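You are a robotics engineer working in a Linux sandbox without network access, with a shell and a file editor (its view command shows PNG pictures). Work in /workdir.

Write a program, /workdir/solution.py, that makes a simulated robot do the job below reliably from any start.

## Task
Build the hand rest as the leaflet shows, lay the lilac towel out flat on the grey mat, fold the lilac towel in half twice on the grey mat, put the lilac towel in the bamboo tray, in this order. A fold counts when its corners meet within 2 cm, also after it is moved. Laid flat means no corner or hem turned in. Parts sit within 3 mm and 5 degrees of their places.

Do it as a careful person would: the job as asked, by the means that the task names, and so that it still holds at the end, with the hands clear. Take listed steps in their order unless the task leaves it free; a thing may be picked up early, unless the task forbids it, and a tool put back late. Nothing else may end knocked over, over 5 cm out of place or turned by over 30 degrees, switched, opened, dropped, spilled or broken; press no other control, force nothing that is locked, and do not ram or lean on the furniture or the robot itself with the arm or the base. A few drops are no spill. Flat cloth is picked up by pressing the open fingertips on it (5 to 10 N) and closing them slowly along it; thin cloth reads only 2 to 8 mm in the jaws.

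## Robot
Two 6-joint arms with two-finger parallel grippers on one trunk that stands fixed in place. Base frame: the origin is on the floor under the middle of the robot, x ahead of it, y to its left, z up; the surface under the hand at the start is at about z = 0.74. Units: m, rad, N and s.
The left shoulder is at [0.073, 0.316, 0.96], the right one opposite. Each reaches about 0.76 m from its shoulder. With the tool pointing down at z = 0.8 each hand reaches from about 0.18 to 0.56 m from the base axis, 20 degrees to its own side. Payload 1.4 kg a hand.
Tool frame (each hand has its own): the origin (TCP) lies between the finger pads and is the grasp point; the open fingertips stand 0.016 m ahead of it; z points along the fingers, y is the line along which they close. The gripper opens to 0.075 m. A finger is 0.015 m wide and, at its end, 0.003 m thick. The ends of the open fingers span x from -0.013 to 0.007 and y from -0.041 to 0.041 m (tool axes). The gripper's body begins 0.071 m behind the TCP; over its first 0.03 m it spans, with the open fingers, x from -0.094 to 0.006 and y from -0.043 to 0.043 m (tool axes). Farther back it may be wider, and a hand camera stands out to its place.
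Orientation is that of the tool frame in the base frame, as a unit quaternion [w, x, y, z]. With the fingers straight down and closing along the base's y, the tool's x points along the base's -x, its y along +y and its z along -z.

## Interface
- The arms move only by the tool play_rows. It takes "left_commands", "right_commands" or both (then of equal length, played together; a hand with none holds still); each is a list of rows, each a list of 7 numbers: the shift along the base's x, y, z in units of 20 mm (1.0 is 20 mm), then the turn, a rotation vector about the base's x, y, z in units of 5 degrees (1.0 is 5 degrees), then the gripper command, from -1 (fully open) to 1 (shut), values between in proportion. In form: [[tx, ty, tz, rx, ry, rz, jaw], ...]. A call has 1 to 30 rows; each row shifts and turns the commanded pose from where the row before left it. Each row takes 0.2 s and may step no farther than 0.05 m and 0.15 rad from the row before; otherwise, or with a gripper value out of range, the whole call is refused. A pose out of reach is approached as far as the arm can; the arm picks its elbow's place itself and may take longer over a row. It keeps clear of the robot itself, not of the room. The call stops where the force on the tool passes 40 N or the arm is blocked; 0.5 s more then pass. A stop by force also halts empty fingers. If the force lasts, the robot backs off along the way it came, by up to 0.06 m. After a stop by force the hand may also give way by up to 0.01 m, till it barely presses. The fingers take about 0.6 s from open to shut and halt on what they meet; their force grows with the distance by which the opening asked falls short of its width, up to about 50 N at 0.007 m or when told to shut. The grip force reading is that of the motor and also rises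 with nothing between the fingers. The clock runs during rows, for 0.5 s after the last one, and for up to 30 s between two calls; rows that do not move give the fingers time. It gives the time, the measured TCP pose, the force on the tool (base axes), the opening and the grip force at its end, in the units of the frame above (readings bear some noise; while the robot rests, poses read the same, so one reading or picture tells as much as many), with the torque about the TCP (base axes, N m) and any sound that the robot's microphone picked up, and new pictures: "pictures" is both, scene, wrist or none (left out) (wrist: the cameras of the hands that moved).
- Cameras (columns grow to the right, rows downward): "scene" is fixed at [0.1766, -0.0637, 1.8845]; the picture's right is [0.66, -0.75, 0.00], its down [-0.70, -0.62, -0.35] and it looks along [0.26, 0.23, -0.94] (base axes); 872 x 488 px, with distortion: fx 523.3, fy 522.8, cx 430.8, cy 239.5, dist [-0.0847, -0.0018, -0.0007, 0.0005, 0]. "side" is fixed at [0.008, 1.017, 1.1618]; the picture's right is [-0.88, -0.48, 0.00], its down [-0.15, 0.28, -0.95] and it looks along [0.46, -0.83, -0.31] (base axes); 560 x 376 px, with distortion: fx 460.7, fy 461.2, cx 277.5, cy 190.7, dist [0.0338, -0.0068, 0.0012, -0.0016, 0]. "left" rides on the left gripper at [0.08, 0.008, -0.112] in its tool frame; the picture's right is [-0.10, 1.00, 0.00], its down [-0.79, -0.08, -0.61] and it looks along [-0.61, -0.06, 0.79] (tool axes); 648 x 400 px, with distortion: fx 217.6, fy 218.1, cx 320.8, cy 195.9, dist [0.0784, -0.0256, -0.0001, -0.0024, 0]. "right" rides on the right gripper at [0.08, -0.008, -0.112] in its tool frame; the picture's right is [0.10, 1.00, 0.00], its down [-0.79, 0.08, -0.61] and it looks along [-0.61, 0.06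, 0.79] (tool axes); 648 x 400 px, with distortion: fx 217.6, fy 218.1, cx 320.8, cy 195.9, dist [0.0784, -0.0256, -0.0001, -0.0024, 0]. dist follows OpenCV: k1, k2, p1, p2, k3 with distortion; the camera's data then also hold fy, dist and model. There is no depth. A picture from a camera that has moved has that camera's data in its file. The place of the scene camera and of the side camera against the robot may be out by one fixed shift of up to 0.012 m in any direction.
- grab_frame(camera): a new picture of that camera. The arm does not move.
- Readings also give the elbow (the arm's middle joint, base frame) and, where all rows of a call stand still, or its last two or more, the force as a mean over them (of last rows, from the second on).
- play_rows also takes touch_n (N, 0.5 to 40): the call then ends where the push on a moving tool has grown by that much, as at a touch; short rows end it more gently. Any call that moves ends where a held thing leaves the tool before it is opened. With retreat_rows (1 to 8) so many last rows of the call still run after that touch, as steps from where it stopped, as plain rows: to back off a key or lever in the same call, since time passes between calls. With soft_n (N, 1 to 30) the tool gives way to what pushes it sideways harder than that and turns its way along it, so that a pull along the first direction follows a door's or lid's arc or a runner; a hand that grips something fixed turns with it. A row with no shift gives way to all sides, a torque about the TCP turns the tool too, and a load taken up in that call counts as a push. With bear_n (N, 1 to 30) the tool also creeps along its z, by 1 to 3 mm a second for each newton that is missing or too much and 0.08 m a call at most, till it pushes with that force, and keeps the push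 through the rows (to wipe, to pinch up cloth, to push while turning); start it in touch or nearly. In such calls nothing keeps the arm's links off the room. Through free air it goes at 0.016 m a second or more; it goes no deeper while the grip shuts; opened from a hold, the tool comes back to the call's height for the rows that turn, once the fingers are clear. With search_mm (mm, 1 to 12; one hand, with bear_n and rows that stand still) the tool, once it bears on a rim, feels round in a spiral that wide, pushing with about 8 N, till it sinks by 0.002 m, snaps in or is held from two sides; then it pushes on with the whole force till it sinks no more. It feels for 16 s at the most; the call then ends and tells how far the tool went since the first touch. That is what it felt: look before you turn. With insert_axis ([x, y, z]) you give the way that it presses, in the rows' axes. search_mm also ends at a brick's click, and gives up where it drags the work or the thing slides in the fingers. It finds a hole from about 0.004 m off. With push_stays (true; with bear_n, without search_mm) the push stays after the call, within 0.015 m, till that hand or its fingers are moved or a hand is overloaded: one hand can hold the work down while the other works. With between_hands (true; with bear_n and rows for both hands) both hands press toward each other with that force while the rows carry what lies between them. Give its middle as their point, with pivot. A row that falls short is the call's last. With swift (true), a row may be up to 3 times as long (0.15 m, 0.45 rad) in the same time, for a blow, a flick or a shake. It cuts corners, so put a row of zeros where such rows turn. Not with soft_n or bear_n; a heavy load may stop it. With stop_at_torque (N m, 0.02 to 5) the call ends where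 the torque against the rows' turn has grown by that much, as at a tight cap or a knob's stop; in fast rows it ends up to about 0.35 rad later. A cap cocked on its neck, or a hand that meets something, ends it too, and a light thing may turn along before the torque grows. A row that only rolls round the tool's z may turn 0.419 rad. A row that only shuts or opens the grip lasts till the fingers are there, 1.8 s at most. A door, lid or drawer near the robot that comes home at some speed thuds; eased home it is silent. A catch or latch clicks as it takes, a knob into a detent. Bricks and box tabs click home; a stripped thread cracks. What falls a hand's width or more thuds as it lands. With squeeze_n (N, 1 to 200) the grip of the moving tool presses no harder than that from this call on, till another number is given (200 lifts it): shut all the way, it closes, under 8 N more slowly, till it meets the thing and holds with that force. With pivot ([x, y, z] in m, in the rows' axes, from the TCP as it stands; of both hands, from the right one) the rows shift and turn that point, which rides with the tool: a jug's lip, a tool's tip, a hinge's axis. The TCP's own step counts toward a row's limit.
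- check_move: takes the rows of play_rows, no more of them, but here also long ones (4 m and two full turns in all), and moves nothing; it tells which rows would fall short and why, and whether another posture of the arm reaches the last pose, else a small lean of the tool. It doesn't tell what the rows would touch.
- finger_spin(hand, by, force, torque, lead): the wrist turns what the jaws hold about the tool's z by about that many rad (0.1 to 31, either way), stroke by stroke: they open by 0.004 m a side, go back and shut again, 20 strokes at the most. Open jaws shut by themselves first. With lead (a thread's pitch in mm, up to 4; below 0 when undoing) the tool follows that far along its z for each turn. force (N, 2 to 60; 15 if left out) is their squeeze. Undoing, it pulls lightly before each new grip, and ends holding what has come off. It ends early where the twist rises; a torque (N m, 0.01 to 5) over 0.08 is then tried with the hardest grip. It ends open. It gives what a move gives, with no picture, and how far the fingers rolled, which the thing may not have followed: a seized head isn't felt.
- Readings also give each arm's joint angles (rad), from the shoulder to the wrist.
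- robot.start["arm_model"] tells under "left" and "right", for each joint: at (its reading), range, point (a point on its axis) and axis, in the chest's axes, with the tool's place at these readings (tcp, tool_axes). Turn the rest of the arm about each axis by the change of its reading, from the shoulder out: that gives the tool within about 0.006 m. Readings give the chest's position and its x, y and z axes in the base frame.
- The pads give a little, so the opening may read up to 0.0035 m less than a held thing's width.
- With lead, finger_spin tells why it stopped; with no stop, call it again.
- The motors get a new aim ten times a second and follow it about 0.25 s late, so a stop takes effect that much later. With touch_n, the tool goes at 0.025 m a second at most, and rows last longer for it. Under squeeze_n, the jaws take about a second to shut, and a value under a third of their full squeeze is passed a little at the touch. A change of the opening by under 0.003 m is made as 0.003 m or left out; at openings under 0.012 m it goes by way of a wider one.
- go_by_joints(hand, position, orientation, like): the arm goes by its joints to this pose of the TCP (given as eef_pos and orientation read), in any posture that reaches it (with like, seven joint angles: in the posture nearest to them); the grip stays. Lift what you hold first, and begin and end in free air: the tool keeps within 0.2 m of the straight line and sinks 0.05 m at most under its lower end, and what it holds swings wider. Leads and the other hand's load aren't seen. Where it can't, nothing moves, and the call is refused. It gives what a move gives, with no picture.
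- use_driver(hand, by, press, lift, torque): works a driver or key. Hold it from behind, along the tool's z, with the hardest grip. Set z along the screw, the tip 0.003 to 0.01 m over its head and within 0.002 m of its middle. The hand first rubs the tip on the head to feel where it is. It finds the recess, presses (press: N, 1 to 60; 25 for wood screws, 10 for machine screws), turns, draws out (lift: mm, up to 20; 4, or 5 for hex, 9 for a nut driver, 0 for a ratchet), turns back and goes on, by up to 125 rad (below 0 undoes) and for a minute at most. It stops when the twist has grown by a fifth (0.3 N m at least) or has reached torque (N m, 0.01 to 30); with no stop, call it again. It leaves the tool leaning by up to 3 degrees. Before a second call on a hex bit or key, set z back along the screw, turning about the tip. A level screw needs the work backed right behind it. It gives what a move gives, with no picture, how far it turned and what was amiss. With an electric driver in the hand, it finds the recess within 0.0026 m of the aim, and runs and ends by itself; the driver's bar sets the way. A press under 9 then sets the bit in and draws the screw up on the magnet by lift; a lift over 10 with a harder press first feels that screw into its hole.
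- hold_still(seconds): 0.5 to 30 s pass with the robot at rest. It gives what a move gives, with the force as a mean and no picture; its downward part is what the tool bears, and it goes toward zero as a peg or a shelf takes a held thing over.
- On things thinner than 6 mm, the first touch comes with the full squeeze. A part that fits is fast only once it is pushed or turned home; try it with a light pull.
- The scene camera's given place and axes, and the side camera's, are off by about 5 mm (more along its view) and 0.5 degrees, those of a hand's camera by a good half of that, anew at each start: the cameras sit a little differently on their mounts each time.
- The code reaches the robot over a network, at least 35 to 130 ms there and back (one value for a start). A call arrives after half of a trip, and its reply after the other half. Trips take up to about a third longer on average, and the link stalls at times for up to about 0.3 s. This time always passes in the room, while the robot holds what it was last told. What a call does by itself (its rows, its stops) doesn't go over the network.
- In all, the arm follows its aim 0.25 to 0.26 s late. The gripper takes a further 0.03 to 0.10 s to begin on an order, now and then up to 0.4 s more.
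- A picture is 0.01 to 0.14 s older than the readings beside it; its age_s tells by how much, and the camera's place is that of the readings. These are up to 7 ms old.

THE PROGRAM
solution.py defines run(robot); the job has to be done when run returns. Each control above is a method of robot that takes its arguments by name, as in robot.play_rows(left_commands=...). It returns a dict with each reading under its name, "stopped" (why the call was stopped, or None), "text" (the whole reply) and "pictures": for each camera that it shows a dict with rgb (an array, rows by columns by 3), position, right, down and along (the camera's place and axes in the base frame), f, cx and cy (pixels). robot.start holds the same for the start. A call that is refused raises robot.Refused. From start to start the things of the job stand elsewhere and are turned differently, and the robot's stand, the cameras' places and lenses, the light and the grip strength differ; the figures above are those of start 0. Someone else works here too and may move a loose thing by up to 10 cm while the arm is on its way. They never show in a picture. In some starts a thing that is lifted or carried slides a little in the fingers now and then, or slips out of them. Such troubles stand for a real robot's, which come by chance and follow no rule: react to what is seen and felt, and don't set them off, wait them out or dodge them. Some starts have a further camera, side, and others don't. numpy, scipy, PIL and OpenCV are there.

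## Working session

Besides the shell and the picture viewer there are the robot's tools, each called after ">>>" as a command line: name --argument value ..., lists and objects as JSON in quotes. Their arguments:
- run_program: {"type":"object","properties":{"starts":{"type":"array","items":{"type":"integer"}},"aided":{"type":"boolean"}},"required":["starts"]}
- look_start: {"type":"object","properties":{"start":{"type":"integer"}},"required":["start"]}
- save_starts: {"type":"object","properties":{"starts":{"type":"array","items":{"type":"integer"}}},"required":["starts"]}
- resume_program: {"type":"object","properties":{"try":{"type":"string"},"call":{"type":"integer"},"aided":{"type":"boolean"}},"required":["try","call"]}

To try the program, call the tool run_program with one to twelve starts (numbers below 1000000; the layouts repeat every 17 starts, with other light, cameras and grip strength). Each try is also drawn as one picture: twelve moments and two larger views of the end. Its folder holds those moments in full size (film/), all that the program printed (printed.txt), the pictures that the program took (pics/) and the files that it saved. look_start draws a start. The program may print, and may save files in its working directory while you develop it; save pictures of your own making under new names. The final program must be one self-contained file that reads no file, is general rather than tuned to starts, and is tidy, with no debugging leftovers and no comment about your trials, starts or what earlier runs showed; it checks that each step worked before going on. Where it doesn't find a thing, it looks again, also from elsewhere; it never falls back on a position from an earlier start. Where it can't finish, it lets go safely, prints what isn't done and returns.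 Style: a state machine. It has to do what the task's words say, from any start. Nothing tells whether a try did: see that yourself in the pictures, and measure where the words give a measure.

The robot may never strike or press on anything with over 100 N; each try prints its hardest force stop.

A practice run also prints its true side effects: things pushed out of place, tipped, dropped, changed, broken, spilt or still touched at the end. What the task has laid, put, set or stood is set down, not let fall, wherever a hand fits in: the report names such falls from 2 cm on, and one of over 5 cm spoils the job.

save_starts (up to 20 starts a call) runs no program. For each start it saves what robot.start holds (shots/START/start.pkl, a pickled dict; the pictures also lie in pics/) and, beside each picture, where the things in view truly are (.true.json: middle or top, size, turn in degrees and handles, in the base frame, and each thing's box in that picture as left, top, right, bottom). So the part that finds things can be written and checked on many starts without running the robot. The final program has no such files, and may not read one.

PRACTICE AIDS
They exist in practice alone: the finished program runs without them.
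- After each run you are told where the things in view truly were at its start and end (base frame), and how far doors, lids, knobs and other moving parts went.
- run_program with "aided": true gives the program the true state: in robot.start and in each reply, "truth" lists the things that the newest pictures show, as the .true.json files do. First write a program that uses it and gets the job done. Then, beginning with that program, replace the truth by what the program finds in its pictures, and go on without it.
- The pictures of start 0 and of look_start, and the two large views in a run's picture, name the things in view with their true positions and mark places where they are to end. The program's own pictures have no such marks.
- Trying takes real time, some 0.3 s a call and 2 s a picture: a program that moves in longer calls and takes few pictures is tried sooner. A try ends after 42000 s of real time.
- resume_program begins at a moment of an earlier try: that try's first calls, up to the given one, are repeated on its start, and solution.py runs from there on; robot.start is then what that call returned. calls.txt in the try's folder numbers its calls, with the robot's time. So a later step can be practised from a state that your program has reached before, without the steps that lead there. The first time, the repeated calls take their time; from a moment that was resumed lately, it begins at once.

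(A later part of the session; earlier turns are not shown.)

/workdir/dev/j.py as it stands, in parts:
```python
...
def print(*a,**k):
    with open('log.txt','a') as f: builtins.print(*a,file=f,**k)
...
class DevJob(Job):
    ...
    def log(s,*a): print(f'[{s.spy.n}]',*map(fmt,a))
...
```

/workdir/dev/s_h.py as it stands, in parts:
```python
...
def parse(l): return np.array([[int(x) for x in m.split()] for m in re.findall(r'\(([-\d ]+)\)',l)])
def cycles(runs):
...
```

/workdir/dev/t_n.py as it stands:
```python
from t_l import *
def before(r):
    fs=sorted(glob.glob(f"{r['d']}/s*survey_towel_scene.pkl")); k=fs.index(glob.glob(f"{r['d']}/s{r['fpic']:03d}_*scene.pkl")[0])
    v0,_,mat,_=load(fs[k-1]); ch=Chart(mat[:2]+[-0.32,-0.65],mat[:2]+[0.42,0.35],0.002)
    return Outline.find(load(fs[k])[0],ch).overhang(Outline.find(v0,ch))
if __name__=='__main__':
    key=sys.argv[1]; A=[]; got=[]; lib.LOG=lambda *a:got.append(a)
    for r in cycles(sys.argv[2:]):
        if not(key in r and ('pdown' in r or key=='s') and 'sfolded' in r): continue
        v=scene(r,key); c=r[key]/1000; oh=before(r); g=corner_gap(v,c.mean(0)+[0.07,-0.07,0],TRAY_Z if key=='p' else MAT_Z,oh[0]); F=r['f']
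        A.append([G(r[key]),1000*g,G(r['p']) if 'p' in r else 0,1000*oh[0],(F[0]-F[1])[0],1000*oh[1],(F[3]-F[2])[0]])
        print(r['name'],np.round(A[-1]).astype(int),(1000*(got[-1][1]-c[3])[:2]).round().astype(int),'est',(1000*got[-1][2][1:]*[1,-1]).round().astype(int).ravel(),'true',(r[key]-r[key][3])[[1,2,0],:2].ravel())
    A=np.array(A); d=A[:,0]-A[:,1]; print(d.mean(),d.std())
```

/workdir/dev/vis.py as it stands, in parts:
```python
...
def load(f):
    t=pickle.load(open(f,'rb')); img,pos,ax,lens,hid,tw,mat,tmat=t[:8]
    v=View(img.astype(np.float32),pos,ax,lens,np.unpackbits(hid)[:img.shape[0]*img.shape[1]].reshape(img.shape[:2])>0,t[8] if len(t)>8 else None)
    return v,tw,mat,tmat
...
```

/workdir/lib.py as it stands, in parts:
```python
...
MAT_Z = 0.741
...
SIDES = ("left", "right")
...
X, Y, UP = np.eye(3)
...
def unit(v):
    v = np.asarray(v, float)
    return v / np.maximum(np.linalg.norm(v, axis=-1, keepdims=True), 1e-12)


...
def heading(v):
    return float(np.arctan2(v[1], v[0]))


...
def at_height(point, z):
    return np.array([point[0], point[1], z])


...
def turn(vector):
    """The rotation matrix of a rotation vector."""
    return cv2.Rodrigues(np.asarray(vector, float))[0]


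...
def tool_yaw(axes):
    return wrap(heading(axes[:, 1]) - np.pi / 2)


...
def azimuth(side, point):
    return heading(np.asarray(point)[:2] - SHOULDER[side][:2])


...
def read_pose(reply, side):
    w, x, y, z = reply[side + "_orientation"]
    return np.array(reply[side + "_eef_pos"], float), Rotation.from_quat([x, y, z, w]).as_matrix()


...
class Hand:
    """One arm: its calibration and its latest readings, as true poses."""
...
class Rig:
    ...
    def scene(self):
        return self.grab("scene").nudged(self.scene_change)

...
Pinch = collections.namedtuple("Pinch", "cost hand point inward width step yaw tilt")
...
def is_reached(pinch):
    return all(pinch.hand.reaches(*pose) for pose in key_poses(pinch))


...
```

```bash
cd /workdir && cat > dev/s_o.py <<'EOF'
import sys,glob,re,collections
C=collections.defaultdict(list)
for d in sum((sorted(glob.glob(f'/workdir/runs/{a}_start*')) for a in sys.argv[1:]),[]):
    st=None; last=''; bow=0
    for l in open(d+'/log.txt'):
        if l.startswith('== '): st=l.split()[1]; last=''
        m=re.match(r'\[\d+\] (\w+)',l)
        if m: last=m[1]
        if 'variant' in l: bow="'bow': 0.02" in l
        if l.startswith('   !!') and not (bow and st in('first_fold','recover')):
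            m=re.search(r'(\w+) hand out of reach.*?\(row \d+: (.*?); short by ([\d.]+)',l)
            if m: C[(st,last,m[1],m[2][:36])].append((d.split('start')[1],int(1000*float(m[3]))))
        if l.startswith('   !stop') and 'left the tool' not in l and not bow:
            C[(st,last,'STOP',l.split('): ')[-1][:50])].append((d.split('start')[1],0))
for k,v in sorted(C.items(),key=str):
    print(*k,len(v),'starts',*sorted({a for a,b in v}),'max',max(b for a,b in v))
EOF
python3 dev/s_o.py 079 080
```

```text
first_fold off left the arm would meet the other arm 2 starts 43 44 max 12
first_fold pinched left the arm would meet the other arm 2 starts 43 55 max 13
first_fold pinched right the arm would meet the other arm 2 starts 44 55 max 13
pull_towel dragged right the arm is stretched 37 starts 34 35 36 37 38 39 40 41 42 43 44 45 46 47 48 49 50 51 52 53 54 55 56 57 max 19
pull_towel look right the arm would meet the robot's body 4 starts 34 38 39 51 max 10
recover  left the arm would meet the other arm 5 starts 43 47 max 28
recover  right the arm can't take that pose from th 1 starts 44 max 0
second_fold bear left the arm would meet the robot's body 7 starts 34 max 2
second_fold edge left the arm would meet the robot's body 7 starts 34 max 36
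second_fold folded right the arm can't take that pose from th 28 starts 35 36 38 39 40 41 42 45 46 47 48 51 52 53 55 56 57 max 20
second_fold folded right joint 4 at its end (1 is at the shou 6 starts 38 39 42 43 44 55 max 17
second_fold touch left the arm would meet the robot's body 6 starts 34 max 0
spread_towel hang STOP the force on the tool passed its limit at 43 N (th 1 starts 44 max 0
spread_towel hang left the arm would meet the robot's body 1 starts 44 max 5
spread_towel hang left the arm would meet the other arm 5 starts 43 44 max 7
spread_towel hang right the arm would meet the other arm 5 starts 44 max 7
spread_towel laid STOP the arm was blocked (arm near the robot's body); t 1 starts 38 max 0
spread_towel laid left the arm would meet the robot's body 12 starts 38 51 55 max 15
spread_towel look left the arm would meet the robot's body 5 starts 34 47 51 55 max 20
spread_towel pair right the arm would meet the other arm 1 starts 45 max 11
spread_towel pinched left the arm is stretched 1 starts 35 max 10
spread_towel pinched left the arm would meet the other arm 1 starts 55 max 5
spread_towel pinched right the arm can't take that pose from th 5 starts 35 45 47 max 19
survey_towel  left the arm would meet the robot's body 6 starts 38 55 max 36
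unfold_towel dragged right the arm can't take that pose from th 2 starts 44 max 11
unfold_towel dragged right the arm is stretched 38 starts 35 36 38 39 40 41 42 43 45 46 47 48 50 51 52 53 54 55 56 57 max 19
```

```bash
cd /workdir && ls shots | head -30 | tr '\n' ' '; python3 - <<'EOF'
import json,glob
for s in (0,4,9,10,15,16,3,1):
    f=glob.glob(f'/workdir/shots/{s}/**/*scene.true.json',recursive=True)[0]
    T=json.load(open(f)); T=T if isinstance(T,list) else T.get('things',T)
    mat=[t for t in T if t['name']=='grey mat'][0]
    print(s,mat.get('top'),[(t['name'],[round(a-b,3) for a,b in zip(t.get('centre',t.get('top')),mat['top'])],t.get('size')) for t in T if 'leaf' in t['name'] or 'tray' in t['name']])
EOF
grep -B8 -A6 'force on the tool passed' runs/079_start44/log.txt | cut -c1-200; sed -n '/^class Bench/,/^def /p' src/55_transfer.py src/45_parts_sight.py | grep -n -A14 'def obstacles'
```

```text
0 1 10 11 12 13 14 15 16 2 3 4 5 6 7 8 9 0 [0.412, 0.1, 0.741] [('tray', [0.165, -0.33, 0.004], [0.2, 0.2]), ('bamboo tray', [0.165, -0.33, 0.011], [0.21, 0.21, 0.024])]
4 [0.412, 0.0, 0.741] [('tray', [0.165, -0.33, 0.004], [0.2, 0.2]), ('leaflet', [0.328, 0.274, 0.132], [0.42, 0.193, 0.265])]
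9 [0.412, 0.0, 0.741] [('tray', [0.165, -0.33, 0.004], [0.2, 0.2])]
10 [0.412, -0.05, 0.741] [('tray', [0.165, -0.33, 0.004], [0.2, 0.2])]
15 [0.512, 0.15, 0.741] [('tray', [0.165, -0.33, 0.004], [0.2, 0.2])]
16 [0.462, 0.15, 0.741] [('tray', [0.165, -0.33, 0.004], [0.2, 0.2])]
3 [0.512, 0.1, 0.741] [('tray', [0.165, -0.33, 0.004], [0.2, 0.2])]
1 [0.512, 0.05, 0.741] [('tray', [0.165, -0.33, 0.004], [0.2, 0.2])]
   !stop 368 stopped in row 10 (left hand): the held thing left the tool; the commanded pose is now the measured one
[369] shut (477 118 753) (444 -44 747)
[372] pinched s72 l p=(477 117 763) w=4.5 r p=(445 -44 758) w=2.8
     T open 0.3 (378 57 744) (376 39 749) (587 80 746) (481 28 744) gaps 
[374] off (-1 -16 5) (2 22 -0)
[376] hang s74 l p=(613 83 1063) w=4.2 r p=(616 -142 1058) w=2.2
     T open 0.19 (617 -9 984) (564 -60 1010) (619 152 1010) (601 128 951) gaps 
   !! 378 ["left hand out of reach, approached as far as the arm can: row 5 (row 5: the arm would meet the robot's body; short by 0.005 m and 0.017 rad)"]
   !stop 378 stopped in row 5 (right hand): the force on the tool passed its limit at 43 N (the readings are from after the stop); the commanded pose is now the me
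[380] trouble s76 l p=(306 61 752) w=4.2 r p=(312 -139 747) w=2.2
     T open 0.35 (363 -13 744) (232 -74 744) (391 133 744) (394 83 744) gaps 
spread towel: a hand with the towel was stopped on its way
== recover call 380 t=620.1 real=1851
   !! 382 ["right hand out of reach, approached as far as the arm can: row 1 (row 1: the arm can't take that pose from this posture; short by 0.0 m and 0.052 rad)"]
== survey_towel call 383 t=635.7 real=1933
83:    def obstacles(self, *without):
84-        """The parts as boxes, but for these."""
85-        boxes = [(self.foot, FOOT), (self.cushion, CUSHION)] + [(post, POST) for post in self.posts + self.seated()]
86-        return [(solid, size) for solid, size in boxes if solid and not any(solid is other for other in without)]
87-
88-    def room(self, *gone):
89-        """How far each cell is from the table's edge and from everything on it but these boxes."""
90-        free = self.bare.copy()
91-        for solid, size in gone:
92-            free |= self.chart.drawn(self.view, TABLE_Z, grown(box_pixels(self.view, solid, size), 3))[0] > 0.5
93-        for solid, size in self.obstacles(*[solid for solid, _ in gone]):
94-            free &= ~self.chart.under(solid.points(BOX_CORNERS * size))
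95-        return self.chart.cell * ndimage.distance_transform_edt(np.pad(self.table & free, 1))[1:-1, 1:-1]
```

```bash
cd /workdir && cat > dev/s_y.py <<'EOF'
from s_h import *
for r in cycles(sys.argv[1:]):
    if r['v'].get('bow') or 'ffolded' not in r: continue
    t=open(r['d']+'/texts.txt').read().split('\n--- '); L=open(r['d']+'/log.txt').read().split('\n')
    ns={}
    for l in L:
        m=re.match(r'\[(\d+)\] (pinched|off) ',l)
        if m and int(m[1])>r['call']:
            if m[2]=='off': ns['off']=m[1]; break
            ns['pinched']=m[1]
    o=[]
    for k,n in ns.items():
        for nn in range(int(n),int(n)-4,-1):
            b=[x for x in t if x.lstrip('- ').startswith(f'{nn} ')][0]
            if 'left_eef_pos' in b and 'right_eef_pos' in b: break
        for side in SIDES:
            m=re.search(side+r'_eef_pos: (.*)',b)
            if not m: continue
            p=eval(m[1]); q=eval(re.search(side+r'_orientation: (.*)',b)[1]); _,A=read_pose({side+'_eef_pos':p,side+'_orientation':q},side)
            o.append(f"{tool_yaw(A):5.2f}/{np.arccos(-A[2,2]):.2f}")
    c=r['f']; h=r['ffolded']
    print(r['name'],int(r['name'].split('_')[1])%17,*o,'held',(h[1]-r['flat'][0])[:2],(h[2]-r['flat'][3])[:2],'after',(c[1]-c[0])[:2],(c[2]-c[3])[:2])
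EOF
python3 dev/s_y.py 079 080
```

```text
79_34 0 -0.64/0.34  0.69/0.37 -1.85/0.07  1.75/0.05 held [ 1 -8] [ 4 13] after [-15   3] [-7  2]
79_35 1 -0.77/0.65  0.73/0.66 -2.25/0.11  2.38/0.02 held [11  3] [ 7 19] after [11  8] [-9  5]
79_35 1 -0.77/0.70  0.80/0.70 -0.93/0.51  0.97/0.42 held [ 6 -7] [ 5 17] after [-2  6] [-8  9]
79_35 1 -0.85/0.73  0.73/0.65 -2.23/0.15  2.38/0.03 held [21 -5] [ 5 21] after [-8  4] [-6 18]
79_36 2 -0.88/0.70  0.78/0.59 -2.43/0.06  2.25/0.05 held [ 6 -7] [11 13] after [-8  1] [0 3]
79_36 2 -0.70/0.60  0.78/0.63 -2.41/0.09  2.23/0.07 held [15 -8] [12 21] after [-23   0] [-34   6]
79_36 2 -0.81/0.69  0.69/0.59 -0.97/0.46  0.86/0.39 held [ 7 -4] [13 16] after [-11   6] [-17  11]
79_37 3 -0.70/0.58  0.72/0.74 -2.16/0.03  2.41/0.08 held [ 6 -5] [14 23] after [-7  1] [-24   1]
79_38 4 -0.81/0.38  0.68/0.28 -1.04/0.13  0.81/0.02 held [12 -5] [ 7 15] after [-14   0] [-2  7]
79_38 4 -0.72/0.33  0.70/0.30 -2.42/0.06  1.79/0.01 held [ 7 -7] [ 8 15] after [-2  4] [-2 13]
79_38 4 -0.67/0.33  0.75/0.35 -2.08/0.07  1.95/0.01 held [ 3 -3] [ 2 15] after [-14   5] [-7  4]
79_39 5 -0.71/0.48  0.69/0.38 -2.34/0.02  2.32/0.04 held [ 2 -5] [ 5 14] after [-9  5] [-7  5]
79_39 5 -0.59/0.35  0.78/0.39 -2.31/0.03  2.34/0.04 held [12 -8] [ 4 13] after [12 -3] [-3  4]
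79_39 5 -0.70/0.47  0.69/0.39 -2.31/0.02  2.34/0.04 held [ 6 -5] [ 2 14] after [1 1] [-3  9]
79_40 6 -0.76/0.45  0.80/0.50 -0.95/0.16  1.00/0.27 held [  8 -10] [17 20] after [-12  -5] [-19  -9]
79_40 6 -0.66/0.41  0.73/0.45 -2.26/0.06  2.37/0.02 held [ 7 -5] [ 5 14] after [6 1] [-7  4]
79_41 7 -0.74/0.44  0.69/0.36 -2.35/0.03  2.02/0.04 held [ 4 -5] [ 4 19] after [-5 -1] [-8  8]
79_41 7 -0.61/0.31  0.81/0.44 -1.65/0.03  2.24/0.07 held [10 -4] [12 19] after [2 5] [-27   9]
79_41 7 -0.62/0.34  0.77/0.44 -1.70/0.02  2.37/0.05 held [ 4 -4] [ 4 17] after [-3  3] [-1  7]
79_42 8 -0.84/0.58  0.65/0.41 -2.39/0.05  2.30/0.00 held [ 3 -5] [ 5 16] after [-4  4] [-6  6]
79_42 8 -0.80/0.58  0.78/0.44 -2.41/0.05  2.29/0.02 held [  4 -10] [ 7 19] after [-15   7] [-7 14]
79_42 8 -0.75/0.54  0.69/0.45 -0.94/0.25  0.91/0.21 held [ 3 -7] [ 4 17] after [-8 -1] [ 5 15]
79_43 9 -0.71/0.33  0.73/0.29 -1.72/0.01  1.62/0.03 held [16 -3] [ 4 19] after [4 8] [-5 11]
79_43 9 -0.73/0.33  0.75/0.28 -0.86/0.06  0.87/0.06 held [27 -5] [22 16] after [17  7] [6 6]
79_43 9 -0.87/0.33  0.74/0.22 -1.56/0.00  1.04/0.03 held [9 0] [ 8 15] after [0 7] [1 7]
79_44 10 -0.44/0.28  0.85/0.37 -1.67/0.04  1.80/0.04 held [ 7 -5] [19 17] after [1 6] [ 2 10]
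79_44 10 -0.55/0.32  0.75/0.30 -1.73/0.03  1.80/0.04 held [ 4 -1] [ 9 13] after [1 3] [ 9 -1]
79_44 10 -0.37/0.26  0.76/0.30 -0.50/0.08  0.86/0.05 held [18  0] [ 6 21] after [ 3 11] [-10   4]
79_45 11 -0.73/0.41  0.71/0.35 -2.33/0.01  1.62/0.08 held [ 1 -9] [ 3 15] after [-7  1] [-7  4]
79_45 11 -0.75/0.45  0.63/0.37 -0.94/0.20  0.74/0.21 held [ 1 -6] [ 4 17] after [-3  6] [-5  3]
79_45 11 -0.63/0.41  0.70/0.40 -2.32/0.02  1.89/0.00 held [ 8 -9] [11 17] after [-17  -1] [ 3 13]
80_46 12 -0.67/0.42  0.70/0.44 -2.25/0.04  2.18/0.07 held [8 0] [ 8 25] after [-12   8] [-5 14]
80_46 12 -0.69/0.41  0.77/0.48 -2.26/0.01  2.35/0.08 held [ 3 -3] [10 26] after [-4  3] [-7  7]
80_47 13 -0.77/0.47  0.64/0.34 -2.38/0.03  1.99/0.04 held [5 1] [ 5 24] after [-1 13] [-8 16]
80_47 13 -0.63/0.42  0.77/0.41 -2.34/0.06  2.31/0.03 held [14 -3] [ 7 23] after [-12   5] [-4 12]
80_48 14 -0.68/0.54  0.75/0.50 -2.32/0.02  2.32/0.05 held [ 2 -5] [ 7 27] after [-3  3] [-8 18]
80_48 14 -0.65/0.48  0.73/0.50 -2.29/0.03  2.34/0.05 held [4 2] [ 3 27] after [2 9] [-2 19]
80_49 15 -0.67/0.70  0.49/0.75 -1.84/0.02  2.36/0.10 held [6 1] [20 32] after [ 4 10] [-3  9]
80_50 16 -0.69/0.49  0.83/0.64 -1.95/0.13  2.43/0.04 held [13  6] [14 30] after [ 9 17] [-8 18]
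80_51 0 -0.62/0.27  0.72/0.34 -1.85/0.08  1.76/0.04 held [3 0] [ 4 23] after [-7 13] [-10  16]
80_51 0 -0.62/0.34  0.65/0.36 -1.92/0.07  1.89/0.05 held [ 4 -5] [ 6 26] after [-4  3] [-4 18]
80_52 1 -0.65/0.56  0.81/0.70 -2.26/0.13  2.37/0.03 held [23 -2] [ 3 27] after [8 8] [-11  15]
80_52 1 -0.80/0.69  0.79/0.65 -2.25/0.16  2.39/0.02 held [18 -6] [ 6 23] after [-25  15] [-11  20]
80_53 2 -0.73/0.60  0.75/0.59 -2.41/0.07  2.36/0.07 held [9 0] [16 29] after [-4  2] [-23  18]
80_53 2 -0.79/0.65  0.79/0.63 -2.40/0.06  2.33/0.05 held [8 3] [ 6 25] after [0 9] [-8 17]
80_54 3 -0.78/0.68  0.73/0.69 -2.09/0.03  2.35/0.07 held [ 6 -1] [10 27] after [-7 11] [-23  21]
80_54 3 -0.78/0.68  0.77/0.69 -2.12/0.03  2.37/0.06 held [ 7 -1] [ 9 26] after [-2 11] [-6 18]
80_56 5 -0.66/0.43  0.73/0.44 -2.31/0.02  2.34/0.04 held [5 2] [ 1 29] after [1 7] [-6 17]
80_56 5 -0.70/0.43  0.73/0.39 -2.30/0.02  2.34/0.05 held [3 3] [ 3 28] after [-2  9] [-7 18]
80_57 6 -0.77/0.41  0.76/0.46 -1.92/0.05  2.34/0.01 held [ 8 -3] [ 6 24] after [1 6] [-3 15]
80_57 6 -0.70/0.41  0.75/0.45 -2.26/0.05  2.36/0.02 held [ 7 -3] [ 3 22] after [1 8] [-7 10]
```

```bash
cd /workdir && grep -n -A14 '== put_away' runs/080_start49/log.txt | head -24 | cut -c1-160; cat > dev/t_r.py <<'EOF'
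import sys; sys.path.insert(0,'/workdir')
from lib import *
class R: pass
h=Hand(R(),'right')
for tip in ([0.49,0.13],[0.5,0.13],[0.51,0.12],[0.49,0.08],[0.45,0.13]):
  for step in (0.002,0.005,0.008,0.012):
    o=[]
    for off in (-0.45,-0.3,-0.15,0,0.15,0.3,0.45):
        inward=turn(off*UP)@unit(Y-X); point=at_height(np.r_[tip,0]+0.028*unit(Y-X),MAT_Z+step); w=0.036+step/2
        radial=azimuth('right',point); yaw=heading(inward)-np.pi/2
        t=next((t for t in np.arange(0,1.3,0.05) if is_reached(Pinch(0,h,point,inward,w,step,yaw,t))),np.nan)
        o.append('%.2f'%t)
    print(tip,step,*o)
EOF
python3 dev/t_r.py
```

```text
271:== put_away call 389 t=603.0 real=1417
272-[391] look right (488 154 756) (-3 6 11) 0.412
273-[393] look right (488 157 756) (-3 9 11) 0.371
274-[395] look right (488 156 756) (-4 8 11) 0.436
275-[395] trouble s68
276-     T open 0.28 (338 284 749) (335 273 746) (324 277 767) (331 295 746) gaps [11, 15, 13, 11, 22, 19]
277-put away: the folded towel's closed corner could not be pinched
278-== recover call 395 t=612.0 real=1425
279-== survey_towel call 396 t=618.7 real=1430
280-[397] tray 0.576 (667 -180) 0
281-[397] rectangle (155 149 159 170) 0.00796 0.089
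282-   s69 area 0.29
283-     T open 0.28 (338 284 749) (335 273 746) (324 277 767) (331 295 746) gaps [11, 15, 13, 11, 22, 19]
284-== check_second_fold call 397 t=618.7 real=1431
285-[397] corners (324 277 764) (0 0 3 -13 5 -18 10 -21 3 6)
--
287:== put_away call 397 t=618.7 real=1431
288-[399] look right (488 154 756) (-2 6 11) 0.43
289-[401] look right (489 156 756) (-2 8 11) 0.424
290-[403] look right (489 155 756) (-2 7 11) 0.477
291-[403] trouble s69
292-     T open 0.28 (338 284 749) (335 273 746) (324 277 767) (331 295 746) gaps [11, 15, 13, 11, 22, 19]
293-put away: the folded towel's closed corner could not be pinched
294-== recover call 403 t=627.6 real=1440
[0.49, 0.13] 0.002 0.55 0.55 0.55 0.55 0.60 0.60 0.70
[0.49, 0.13] 0.005 0.50 0.50 0.55 0.55 0.60 0.70 0.80
[0.49, 0.13] 0.008 0.45 0.50 0.50 0.55 0.65 0.75 0.90
[0.49, 0.13] 0.012 0.45 0.45 0.50 0.55 0.70 0.80 0.95
[0.5, 0.13] 0.002 0.55 0.55 0.55 0.60 0.60 0.65 0.70
[0.5, 0.13] 0.005 0.55 0.55 0.55 0.60 0.65 0.75 0.85
[0.5, 0.13] 0.008 0.50 0.50 0.55 0.60 0.70 0.80 0.90
[0.5, 0.13] 0.012 0.45 0.50 0.55 0.60 0.70 0.85 0.95
[0.51, 0.12] 0.002 0.55 0.55 0.55 0.60 0.60 0.65 0.75
[0.51, 0.12] 0.005 0.55 0.55 0.55 0.60 0.65 0.75 0.85
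[0.51, 0.12] 0.008 0.50 0.55 0.55 0.60 0.70 0.80 0.95
[0.51, 0.12] 0.012 0.45 0.50 0.55 0.60 0.75 0.85 1.00
[0.49, 0.08] 0.002 0.40 0.40 0.40 0.45 0.45 0.50 0.55
[0.49, 0.08] 0.005 0.35 0.40 0.40 0.45 0.50 0.60 0.70
[0.49, 0.08] 0.008 0.35 0.35 0.40 0.45 0.55 0.70 0.80
[0.49, 0.08] 0.012 0.30 0.35 0.40 0.50 0.60 0.75 0.85
[0.45, 0.13] 0.002 0.45 0.45 0.45 0.45 0.45 0.50 0.55
[0.45, 0.13] 0.005 0.40 0.40 0.40 0.45 0.50 0.55 0.65
[0.45, 0.13] 0.008 0.35 0.40 0.40 0.45 0.55 0.65 0.75
[0.45, 0.13] 0.012 0.30 0.35 0.40 0.45 0.55 0.65 0.80
```

```bash
cd /workdir && cat > dev/s_k.py <<'EOF'
from s_h import *
def pose(t,n,side):
    for nn in range(n,n-5,-1):
        b=[x for x in t if x.lstrip('- ').startswith(f'{nn} ')][0]
        m=re.search(side+r'_eef_pos: (.*)',b)
        if m and 'play_rows' in b[:30]:
            q=eval(re.search(side+r'_orientation: (.*)',b)[1]); return read_pose({side+'_eef_pos':eval(m[1]),side+'_orientation':q},side)
O=[]
for r in cycles(sys.argv[1:]):
    if 's' not in r or 'sfolded' not in r: continue
    t=open(r['d']+'/texts.txt').read().split('\n--- '); txt=open(r['d']+'/log.txt').read(); side={'l':'left','r':'right'}[r['shand']]
    n0=int(re.search(r'\[(\d+)\] pinched s%d '%r['spinchedpic'],txt)[1]); m=re.search(r'\[(\d+)\] folded s%d '%r['sfoldedpic'],txt); n1=int(m[1])
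    A0=pose(t,n0,side)[1]; A1=pose(t,n1,side)[1]
    p0=r['spinchedp'][0]; p1=r['sfoldedp'][0]; f=r['f']; s=r['s']
    O.append((r['shand'],int(r['name'].split('_')[1])%17,f"{r['name']} w{r['spinchedw']} z0 {np.round(A0[:2,2],2)} z1 {np.round(A1[:2,2],2)} before {(f[3]-p0)[:2]} after {(s[3]-p1)[:2]} dx {(s[3]-p1)[0]-(f[3]-p0)[0]} hand-BL {(p1-s[0])[:2]} top {(s[3]-s[0])[:2]}"))
for o in sorted(O): print(*o)
EOF
python3 dev/s_k.py 079 080
```

```text
l 0 80_51 w3.8 z0 [0.27 0.45] z1 [-0.07 -0.03] before [-67 -15] after [-67   6] dx 0 hand-BL [ 57 -14] top [-10  -8]
l 0 80_51 w4.2 z0 [0.27 0.49] z1 [-0.07 -0.02] before [-64 -29] after [-69  16] dx -5 hand-BL [61 -1] top [-8 15]
l 3 79_37 w3.9 z0 [0.52 0.41] z1 [-0.03 -0.  ] before [-21 -18] after [-26   3] dx -5 hand-BL [ 32 -11] top [ 6 -8]
l 3 80_54 w3.7 z0 [0.56 0.4 ] z1 [-0.03 -0.03] before [-68 -24] after [-69  -2] dx -1 hand-BL [ 54 -11] top [-15 -13]
l 3 80_54 w3.9 z0 [0.53 0.39] z1 [-0.03  0.01] before [-71 -21] after [-74   2] dx -3 hand-BL [ 61 -10] top [-13  -8]
l 3 80_54 w4.0 z0 [0.57 0.38] z1 [-0.02 -0.  ] before [-70 -22] after [-67   5] dx 3 hand-BL [59 -7] top [-8 -2]
l 15 80_49 w4.6 z0 [0.26 0.43] z1 [-0.01 -0.01] before [-62 -19] after [-72  10] dx -10 hand-BL [61 -6] top [-11   4]
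l 16 80_50 w4.0 z0 [0.18 0.28] z1 [ 0.1  -0.03] before [-68 -16] after [-64   7] dx 4 hand-BL [59 -6] top [-5  1]
l 16 80_50 w4.3 z0 [0.09 0.37] z1 [ 0.11 -0.04] before [-68 -23] after [-60   5] dx 8 hand-BL [62 -9] top [ 2 -4]
l 16 80_50 w4.3 z0 [0.11 0.37] z1 [ 0.1  -0.03] before [-65 -20] after [-62  13] dx 3 hand-BL [63 -5] top [1 8]
r 0 80_51 w4.2 z0 [-0.02  0.41] z1 [0.14 0.26] before [-57 -20] after [-53  14] dx 4 hand-BL [54 -1] top [ 1 13]
r 1 79_35 w4.2 z0 [-0.    0.44] z1 [0.23 0.33] before [-45 -15] after [-41  22] dx 4 hand-BL [55 -8] top [14 14]
r 1 79_35 w4.2 z0 [-0.04  0.44] z1 [0.18 0.28] before [-22 -12] after [-21  17] dx 1 hand-BL [33 -8] top [12  9]
r 1 79_35 w4.2 z0 [0.01 0.48] z1 [0.23 0.33] before [-65 -14] after [-59  19] dx 6 hand-BL [80 -4] top [21 15]
r 1 80_52 w4.7 z0 [-0.01  0.34] z1 [0.22 0.32] before [-56 -21] after [-47  37] dx 9 hand-BL [63 -3] top [16 34]
r 1 80_52 w4.7 z0 [-0.04  0.44] z1 [0.2  0.29] before [-51 -20] after [-47  17] dx 4 hand-BL [64 -4] top [17 13]
r 2 79_36 w4.2 z0 [0.01 0.49] z1 [0.17 0.21] before [-58 -21] after [-49  17] dx 9 hand-BL [ 68 -12] top [19  5]
r 2 79_36 w4.2 z0 [0.03 0.47] z1 [0.09 0.15] before [-53 -17] after [-48  17] dx 5 hand-BL [ 52 -11] top [4 6]
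r 2 79_36 w4.2 z0 [0.04 0.49] z1 [0.02 0.08] before [-11 -19] after [-7 15] dx 4 hand-BL [ 18 -14] top [11  1]
r 2 80_53 w5.0 z0 [0.03 0.41] z1 [0.11 0.17] before [-56 -24] after [-49  29] dx 7 hand-BL [58 -4] top [ 9 25]
r 4 79_38 w4.2 z0 [-0.02  0.42] z1 [ 0.01 -0.02] before [-73 -18] after [-68  10] dx 5 hand-BL [ 63 -17] top [-5 -7]
r 4 79_38 w4.2 z0 [-0.04  0.36] z1 [ 0.01 -0.01] before [-27 -18] after [-31   8] dx -4 hand-BL [26 -8] top [-5  0]
r 4 79_38 w4.2 z0 [0.   0.43] z1 [0.02 0.01] before [-51 -15] after [-51  10] dx 0 hand-BL [ 54 -13] top [ 3 -3]
r 4 80_55 w4.3 z0 [-0.01  0.41] z1 [ 0.01 -0.02] before [-62 -16] after [-65  12] dx -3 hand-BL [ 63 -11] top [-2  1]
r 4 80_55 w4.3 z0 [-0.02  0.42] z1 [-0.01 -0.04] before [-63 -16] after [-63  13] dx 0 hand-BL [68 -8] top [5 5]
r 5 79_39 w4.3 z0 [-0.01  0.42] z1 [0.04 0.01] before [-31 -22] after [-30  13] dx 1 hand-BL [38 -8] top [8 5]
r 5 79_39 w4.3 z0 [0.02 0.43] z1 [0.08 0.06] before [-49 -18] after [-47  12] dx 2 hand-BL [ 51 -10] top [4 2]
r 5 79_39 w4.6 z0 [0.03 0.43] z1 [0.08 0.04] before [-73 -16] after [-69  12] dx 4 hand-BL [ 77 -12] top [8 0]
r 5 80_56 w4.2 z0 [0.01 0.42] z1 [0.09 0.08] before [-60 -17] after [-55  15] dx 5 hand-BL [63 -9] top [8 6]
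r 5 80_56 w4.5 z0 [0.01 0.42] z1 [0.08 0.04] before [-61 -19] after [-61   9] dx 0 hand-BL [59 -8] top [-2  1]
r 6 79_40 w4.1 z0 [-0.05  0.42] z1 [0.15 0.23] before [-72 -14] after [-66   9] dx 6 hand-BL [83 -8] top [17  1]
r 6 80_57 w4.4 z0 [-0.03  0.39] z1 [0.11 0.18] before [-53 -17] after [-53  16] dx 0 hand-BL [ 60 -11] top [7 5]
r 6 80_57 w4.4 z0 [-0.03  0.45] z1 [0.11 0.19] before [-64 -24] after [-60  18] dx 4 hand-BL [60 -5] top [ 0 13]
r 7 79_41 w3.9 z0 [-0.    0.48] z1 [0.02 0.06] before [-30 -20] after [-33  12] dx -3 hand-BL [ 57 -10] top [24  2]
r 7 79_41 w3.9 z0 [-0.02  0.48] z1 [-0.    0.04] before [-27 -21] after [-29  11] dx -2 hand-BL [36 -9] top [7 2]
r 7 79_41 w3.9 z0 [0.02 0.47] z1 [0.05 0.1 ] before [-69 -18] after [-67  10] dx 2 hand-BL [75 -7] top [8 3]
r 8 79_42 w3.9 z0 [0.01 0.46] z1 [0.01 0.01] before [-23 -25] after [-25  16] dx -2 hand-BL [20 -4] top [-5 12]
r 8 79_42 w4.2 z0 [-0.02  0.41] z1 [0.06 0.08] before [-68 -14] after [-64   9] dx 4 hand-BL [ 75 -10] top [11 -1]
r 8 79_42 w4.2 z0 [0.02 0.41] z1 [0.04 0.05] before [-49 -15] after [-48  12] dx 1 hand-BL [ 55 -11] top [7 1]
r 9 79_43 w3.8 z0 [0.04 0.44] z1 [0.02 0.02] before [-25 -15] after [-25   8] dx 0 hand-BL [35 -8] top [10  0]
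r 9 79_43 w4.1 z0 [0.04 0.44] z1 [0.03 0.02] before [-53  -7] after [-47  14] dx 6 hand-BL [ 50 -10] top [3 4]
r 9 79_43 w4.3 z0 [0.01 0.35] z1 [0.06 0.06] before [-73  -9] after [-75  20] dx -2 hand-BL [81 -5] top [ 6 15]
r 10 79_44 w3.9 z0 [0.01 0.45] z1 [0.03 0.04] before [-72 -17] after [-62  12] dx 10 hand-BL [75 -7] top [13  5]
r 10 79_44 w4.5 z0 [0.02 0.46] z1 [0.03 0.04] before [-55 -15] after [-54  16] dx 1 hand-BL [54 -9] top [0 7]
r 11 79_45 w3.7 z0 [0.09 0.45] z1 [0.06 0.07] before [-34 -19] after [-25  13] dx 9 hand-BL [38 -8] top [13  5]
r 11 79_45 w4.1 z0 [0.08 0.46] z1 [0.06 0.06] before [-52 -17] after [-46  10] dx 6 hand-BL [ 48 -10] top [2 0]
r 11 79_45 w4.4 z0 [0.07 0.42] z1 [0.07 0.06] before [-75 -17] after [-80   0] dx -5 hand-BL [ 62 -15] top [-18 -15]
r 12 80_46 w4.2 z0 [0.05 0.47] z1 [0.15 0.22] before [-59 -23] after [-53  12] dx 6 hand-BL [ 58 -12] top [5 0]
r 12 80_46 w4.2 z0 [0.06 0.46] z1 [0.14 0.19] before [-63 -20] after [-60   7] dx 3 hand-BL [ 53 -13] top [-7 -6]
r 13 80_47 w4.4 z0 [0.01 0.44] z1 [0.04 0.04] before [-61 -19] after [-63   7] dx -2 hand-BL [49 -6] top [-14   1]
r 13 80_47 w4.7 z0 [0.04 0.44] z1 [0.04 0.02] before [-59 -20] after [-56  22] dx 3 hand-BL [ 58 -11] top [ 2 11]
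r 14 80_48 w4.1 z0 [0.03 0.49] z1 [0.04 0.11] before [-61 -23] after [-63  22] dx -2 hand-BL [ 61 -10] top [-2 12]
r 14 80_48 w4.4 z0 [0.01 0.49] z1 [0.03 0.08] before [-56 -22] after [-54  17] dx 2 hand-BL [ 61 -10] top [7 7]
```

```bash
cd /workdir && cat > dev/s_k2.py <<'EOF'
from s_k import *
print('----')
O=[]
for r in cycles(sys.argv[1:]):
    if 's' not in r or 'sfolded' not in r: continue
    txt=open(r['d']+'/log.txt').read(); i=re.search(r'\[(\d+)\] pinched s%d '%r['spinchedpic'],txt).start(); j=txt.rfind('== second_fold',0,i)
    E=[parse(l) for l in txt[j:i].split('\n') if '] edge ' in l]; tgt,e=E[0][0],E[-1][0]
    p0=r['spinchedp'][0]; p1=r['sfoldedp'][0]; f=r['f']; s=r['s']
    t=open(r['d']+'/texts.txt').read().split('\n--- '); side={'l':'left','r':'right'}[r['shand']]
    A1=pose(t,int(re.search(r'\[(\d+)\] folded s%d '%r['sfoldedpic'],txt)[1]),side)[1]
    O.append([r['shand']=='l',int(r['name'][1]=='0'),*(p0-e)[:2],*(p1-tgt)[:2],*(s[3]-s[0])[:2],*A1[:2,2],r['spinchedw'],(f[1]-f[0])[0],(f[2]-f[3])[0],(f[2]-f[3])[1],*((s[2]-s[1])[:2])])
O=np.array(O,float); np.set_printoptions(precision=2,suppress=True,linewidth=200)
for h in(0,1):
    m=(O[:,0]==h)&(O[:,1]==1); print(h,'p0-e',O[m,2:4].mean(0),O[m,2:4].std(0),'p1-t',O[m,4:6].mean(0),O[m,4:6].std(0))
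def reg(y,cols,names):
    A=np.c_[np.ones(len(y)),np.array(cols).T]; w=np.linalg.lstsq(A,y,rcond=None)[0]; print(dict(zip(['1']+names,w.round(2))),'res',(y-A@w).std().round(1),'of',y.std().round(1))
reg(O[:,6],[O[:,0],O[:,2],O[:,4],O[:,8],O[:,11],O[:,12]],['left','p0x','p1x','leanx','Lx','Rx'])
reg(O[:,7],[O[:,0],O[:,3],O[:,5],O[:,9],O[:,10]-4.2,O[:,13]],['left','p0y','p1y','leany','w','Ry'])
reg(O[:,14],[O[:,0],O[:,2],O[:,4],O[:,8],O[:,11],O[:,12]],['left','p0x','p1x','leanx','Lx','Rx'])
reg(O[:,15],[O[:,0],O[:,3],O[:,5],O[:,9],O[:,10]-4.2,O[:,13]],['left','p0y','p1y','leany','w','Ry'])
print(O[:,2:6].mean(0))
EOF
python3 dev/s_k2.py 079 080 | sed -n '/----/,$p'
```

```text
----
0 p0-e [-11.25  22.44] [2.14 2.06] p1-t [-15.44 -17.44] [1.32 2.06]
1 p0-e [-5.44 22.22] [2.67 1.93] p1-t [-15.22 -19.  ] [1.47 2.71]
{'1': np.float64(1.87), 'left': np.float64(-4.8), 'p0x': np.float64(-0.87), 'p1x': np.float64(0.85), 'leanx': np.float64(22.68), 'Lx': np.float64(0.51), 'Rx': np.float64(-0.6)} res 4.3 of 9.5
{'1': np.float64(8.4), 'left': np.float64(-2.4), 'p0y': np.float64(0.5), 'p1y': np.float64(1.06), 'leany': np.float64(24.25), 'w': np.float64(9.39), 'Ry': np.float64(0.18)} res 6.0 of 8.6
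{'1': np.float64(-0.86), 'left': np.float64(-3.42), 'p0x': np.float64(-0.74), 'p1x': np.float64(0.61), 'leanx': np.float64(20.09), 'Lx': np.float64(-0.44), 'Rx': np.float64(0.2)} res 3.8 of 7.8
{'1': np.float64(41.03), 'left': np.float64(1.27), 'p0y': np.float64(-0.5), 'p1y': np.float64(0.97), 'leany': np.float64(7.44), 'w': np.float64(1.37), 'Ry': np.float64(-0.66)} res 4.9 of 7.4
[-15.17  20.36 -17.34 -17.21]
```

```bash
cd /workdir && python3 dev/t_n.py p 079 080 2>&1 | cut -c1-170; cat dev/t_l.py | head -40
```

```text
79_35 [ 26  32  26  12 -11   8   9] [1 2] est [-16 -21  -5   6  -2   8  -9 -16] true [ -6  -4  -5   9 -16 -15]
79_35 [28 31 28  6  2  9  8] [-2 -3] est [-20  -8 -18  -5   3  12 -19  -7] true [-20  -5  -6  11 -23 -11]
79_35 [26 26 26  6  8 11  6] [ 0 -1] est [-15  -7   0  13   1  14 -14  -7] true [-18  -3  -2  13 -17  -8]
79_36 [23 27 23  6  8  2  0] [-1 -1] est [-4 -8  8 12 12 14 -3 -1] true [-7 -5  4 15 -4 -7]
79_36 [34 32 34 20 23 37 34] [ 0 -1] est [-27  16 -25  19 -22  21 -12   9] true [-25  12 -24  24  -4   9]
79_36 [32 29 32 12 11 28 17] [ 0 -1] est [-27   6 -12  26 -11  27 -20  -1] true [-28  12 -12  30 -19   6]
79_38 [17 15 17 15 14  5  2] [ 1 -1] est [-6 12 -5 14 -3 15  5  4] true [-3 15  1 17  9  9]
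79_38 [23 23 23  7  2  6  2] [ 0 -1] est [-4 12  2 22  3 23 -1 11] true [-1 15  6 22 -1 11]
79_38 [24 27 24 19 14 15  7] [-2 -3] est [-3 14 -2 17  9 25 11 12] true [-3 16  5 23  9  8]
79_39 [22 24 22 20  9 14  7] [-8  0] est [ 1 -1 13 18 14 19 16  7] true [-8  4  3 22  0  1]
79_39 [ 19  22  19   5 -12   6   3] [ 1 -7] est [-10  13  -8  16   5  21 -10  10] true [ 0 12  3 19 -7  9]
79_39 [14 14 14  4 -1 10  3] [ 0 -1] est [-5  1  0  7  5 10 -5 -1] true [-2  8  2 12 -6  1]
79_40 [ 33  35  33   7 -28   3  -5] [-1  2] est [-11  -7  -9  -4  19  11  -9  -5] true [ 21   6  13  15 -11   0]
79_41 [16 15 16  9  5 10  8] [0 0] est [-6  5 -3 10  4 13 -2 -1] true [-5 12 -1 16 -5  4]
79_41 [28 30 28  2 -2 28 27] [ 0 -1] est [-28   5 -28   7 -12  19 -28   9] true [-26   3 -19  19 -27   6]
79_41 [20 20 20  4  3 10  1] [-2 -1] est [-8  5 -7  8  6 18 -8  9] true [-9 10  0 20 -8  9]
79_42 [19 20 19 13  4 10  6] [-1 -1] est [-9  6 -7 11  7 18 -1  5] true [-11  12   3  19 -10   8]
79_42 [11 13 11 15 15  7  7] [-1 -4] est [-12   2  -7  10  -4  12  -2  -1] true [-9  7  0  4 -9  1]
79_42 [19 23 19  8  8 16 -5] [ 0 -1] est [-12  -2  -2  16   1  18  -9   2] true [-14   2   0  15 -11   2]
79_43 [21 19 21  7 -4 21  5] [ 0 -2] est [-13  12 -11  16  -8  18 -11  12] true [ -7  17 -11  18 -11  12]
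79_43 [ 31  37  31   2 -17   2  -6] [-2 -1] est [-12 -14 -10 -11  21   5 -12 -10] true [ 15   1  13   6 -13 -11]
79_43 [14 19 14  2  0  8 -1] [ 0 -1] est [-1  1  4 11  8 13 -1 -4] true [ 2  6  0 14  0  3]
79_44 [17 16 17  3 -1  3 -2] [-1  0] est [-4  4  1 12  6 15 -4  6] true [-2 11  1 17 -2  8]
79_44 [26 30 26  2 -1  8 -9] [ 0 -1] est [-1 -7 12 18 14 18 -1  0] true [ 0 -2 12 19 -1 -4]
79_45 [20 22 20 11  7 12  7] [-8  1] est [ 2  9  8 16 11 18  8  5] true [-4 12  2 20 -1  6]
79_45 [21 24 21 11  3 11  5] [-1 -2] est [-17   3 -14   7   2  18 -11   4] true [-15   9   0  18 -17   5]
79_45 [26 20 26 21 17  4 -3] [2 0] est [ 1 12  3 17  6 19 17 10] true [ 5 20  7 21 20 16]
80_46 [21 24 21 20 12  7  5] [-4 -1] est [ 3 13  5 18  9 20 18 16] true [-1 21  1 16 10  8]
80_46 [19 24 19  4  4 13  7] [-6  1] est [ 3  7  8 17 13 20  3  3] true [-4 12 -1 19 -2  5]
80_47 [16 15 16  5  1  6  8] [-6  0] est [ 8  1  9  5 11  6  8 -8] true [ 2  9  1  6  0 -7]
80_47 [13 17 13 16 12  3  4] [2 1] est [ 4  0  7  5 10  7 14 -9] true [ 6  6  4 11 11  0]
80_48 [14 24 14  6  3  6  8] [2 0] est [  2   0   4   3   8   5   4 -19] true [ 4  2  1  7  6 -6]
80_48 [15 17 15  4 -2 18  2] [ 0 -1] est [-4  3 -2  6  1  8 -4 -8] true [ 0  9 -5  9 -6 -5]
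80_50 [21 12 21  6 -2  8  6] [1 1] est [-6  6 -4 10  0 11 -5  0] true [13 16 -4 12 10 10]
80_50 [19 29 19  4 -9 13  8] [-3  2] est [  1   1   3   4   6   6   1 -23] true [17  4 -2  8  5 -9]
80_50 [26 21 26  5 -3  0 15] [1 2] est [ 0  9  1 10  4 12  0 -9] true [21 15 -2 14 18  4]
80_51 [20 19 20 15  7 14 10] [-2 -1] est [-5  4 -3  9  6 13  5 -6] true [-8 10 -2 15 -4 -5]
80_51 [18 19 18  7  4  8  7] [3 1] est [  0  -2   3   5   6   6   2 -12] true [15 10  2  8 14 -4]
80_51 [28 25 28 14  4 11  4] [4 1] est [ 1 15  4 20  9 23 10 16] true [11 26  4 22 17 14]
80_52 [34 28 34  4  2  8 11] [-3 -1] est [ -5 -15   0  -1   3   1  -5 -26] true [ -9 -12  -4   0 -16 -30]
80_52 [15 15 15 12 -8  5 11] [-1 -1] est [-8 -2 -2  9  0 10 -1  1] true [-4 12 -2 12 -9 -1]
80_53 [25 11 25  8  0 10  8] [-2 -4] est [ 0  0  1  2  5  4  3 -7] true [  2  -4  -3   2   4 -22]
80_54 [31 15 31  5 -2 11  4] [ 1 -4] est [ 5 11  6 12  7 13  5  5] true [27 15 -2 12 20  7]
80_54 [32 31 32 12 10  3  5] [ 1 -2] est [ 0  8 10 26 13 28  7 11] true [14 29  1 13 10 19]
80_54 [24 25 24  4  2  2  6] [ 2 -1] est [-8 19 -6 23 -3 24 -8  8] true [-4 24 -2 11 -8 16]
80_55 [ 28  20  28   4 -22  11  -3] [-3  1] est [ 1 -4  7 10 12 12  1  0] true [22 12  4 13 -2 -2]
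80_55 [ 25  28  25   9 -12   3 -15] [-9  0] est [ 4 -3  6  1 25 12  8  6] true [16 10 20 14 -3  4]
80_56 [ 9 11  9  2 -1 11  6] [-3 -2] est [ 2  5  3  7  6  9  2 -1] true [ 4  8 -2  9  1  1]
80_56 [17 17 17  3  2 11  7] [ 1 -1] est [ 3  7  5 13  8 15  3  9] true [ 7 15  1 16  5  7]
80_57 [10 15 10  3 -1  2  3] [ 0 -1] est [ 1 -4  6  6 10  8  1 -2] true [ 5  7  2  9  0 -1]
80_57 [16 17 16  7 -1  6  7] [ 0 -3] est [ 5 10  7 14  8 15  7 12] true [ 3 14  3 16  3  3]
-0.29506288782524465 4.832073679958215
from s_h import *
import lib; lib.LOG=lambda *a:None
def scene(r,k): return load(glob.glob(f"{r['d']}/s{r[k+'pic']:03d}_*scene.pkl")[0])[0]
def tile(v,c,centre,half,W,z,tag,more=()):
    ch=Chart.around(centre,half,0.001); im=show(v,ch,None,W,z,tag=tag); k=W/max(ch.shape)
    P=lambda p:tuple(int(round(x)) for x in ((np.array(ch.shape)-0.5-ch.cells(p)[::-1])*k-0.5))
    for j,p in enumerate(c):
        p=v.position+(p-v.position)*(z-v.position[2])/(p[2]-v.position[2]); cv2.circle(im,P(p),2,[(0,255,0),(0,255,255),(255,255,0),(0,0,255)][j],1)
    for p in more: cv2.drawMarker(im,P(p),(255,255,255),cv2.MARKER_CROSS,7)
    return im
if __name__=='__main__':
    R=[r for r in cycles(sys.argv[1:2]) if 'f' in r and 'ffolded' in r]; ims=[]
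    for r in R[:24]:
        v=scene(r,'f'); c=r['f']/1000
        ims+=[tile(v,c,c[0]+[0.025,-0.025,0],0.055,150,0.75,r['name']),tile(v,c,c[3]+[0.025,0.025,0],0.055,150,0.75,'')]
    sheet(ims,8)
```

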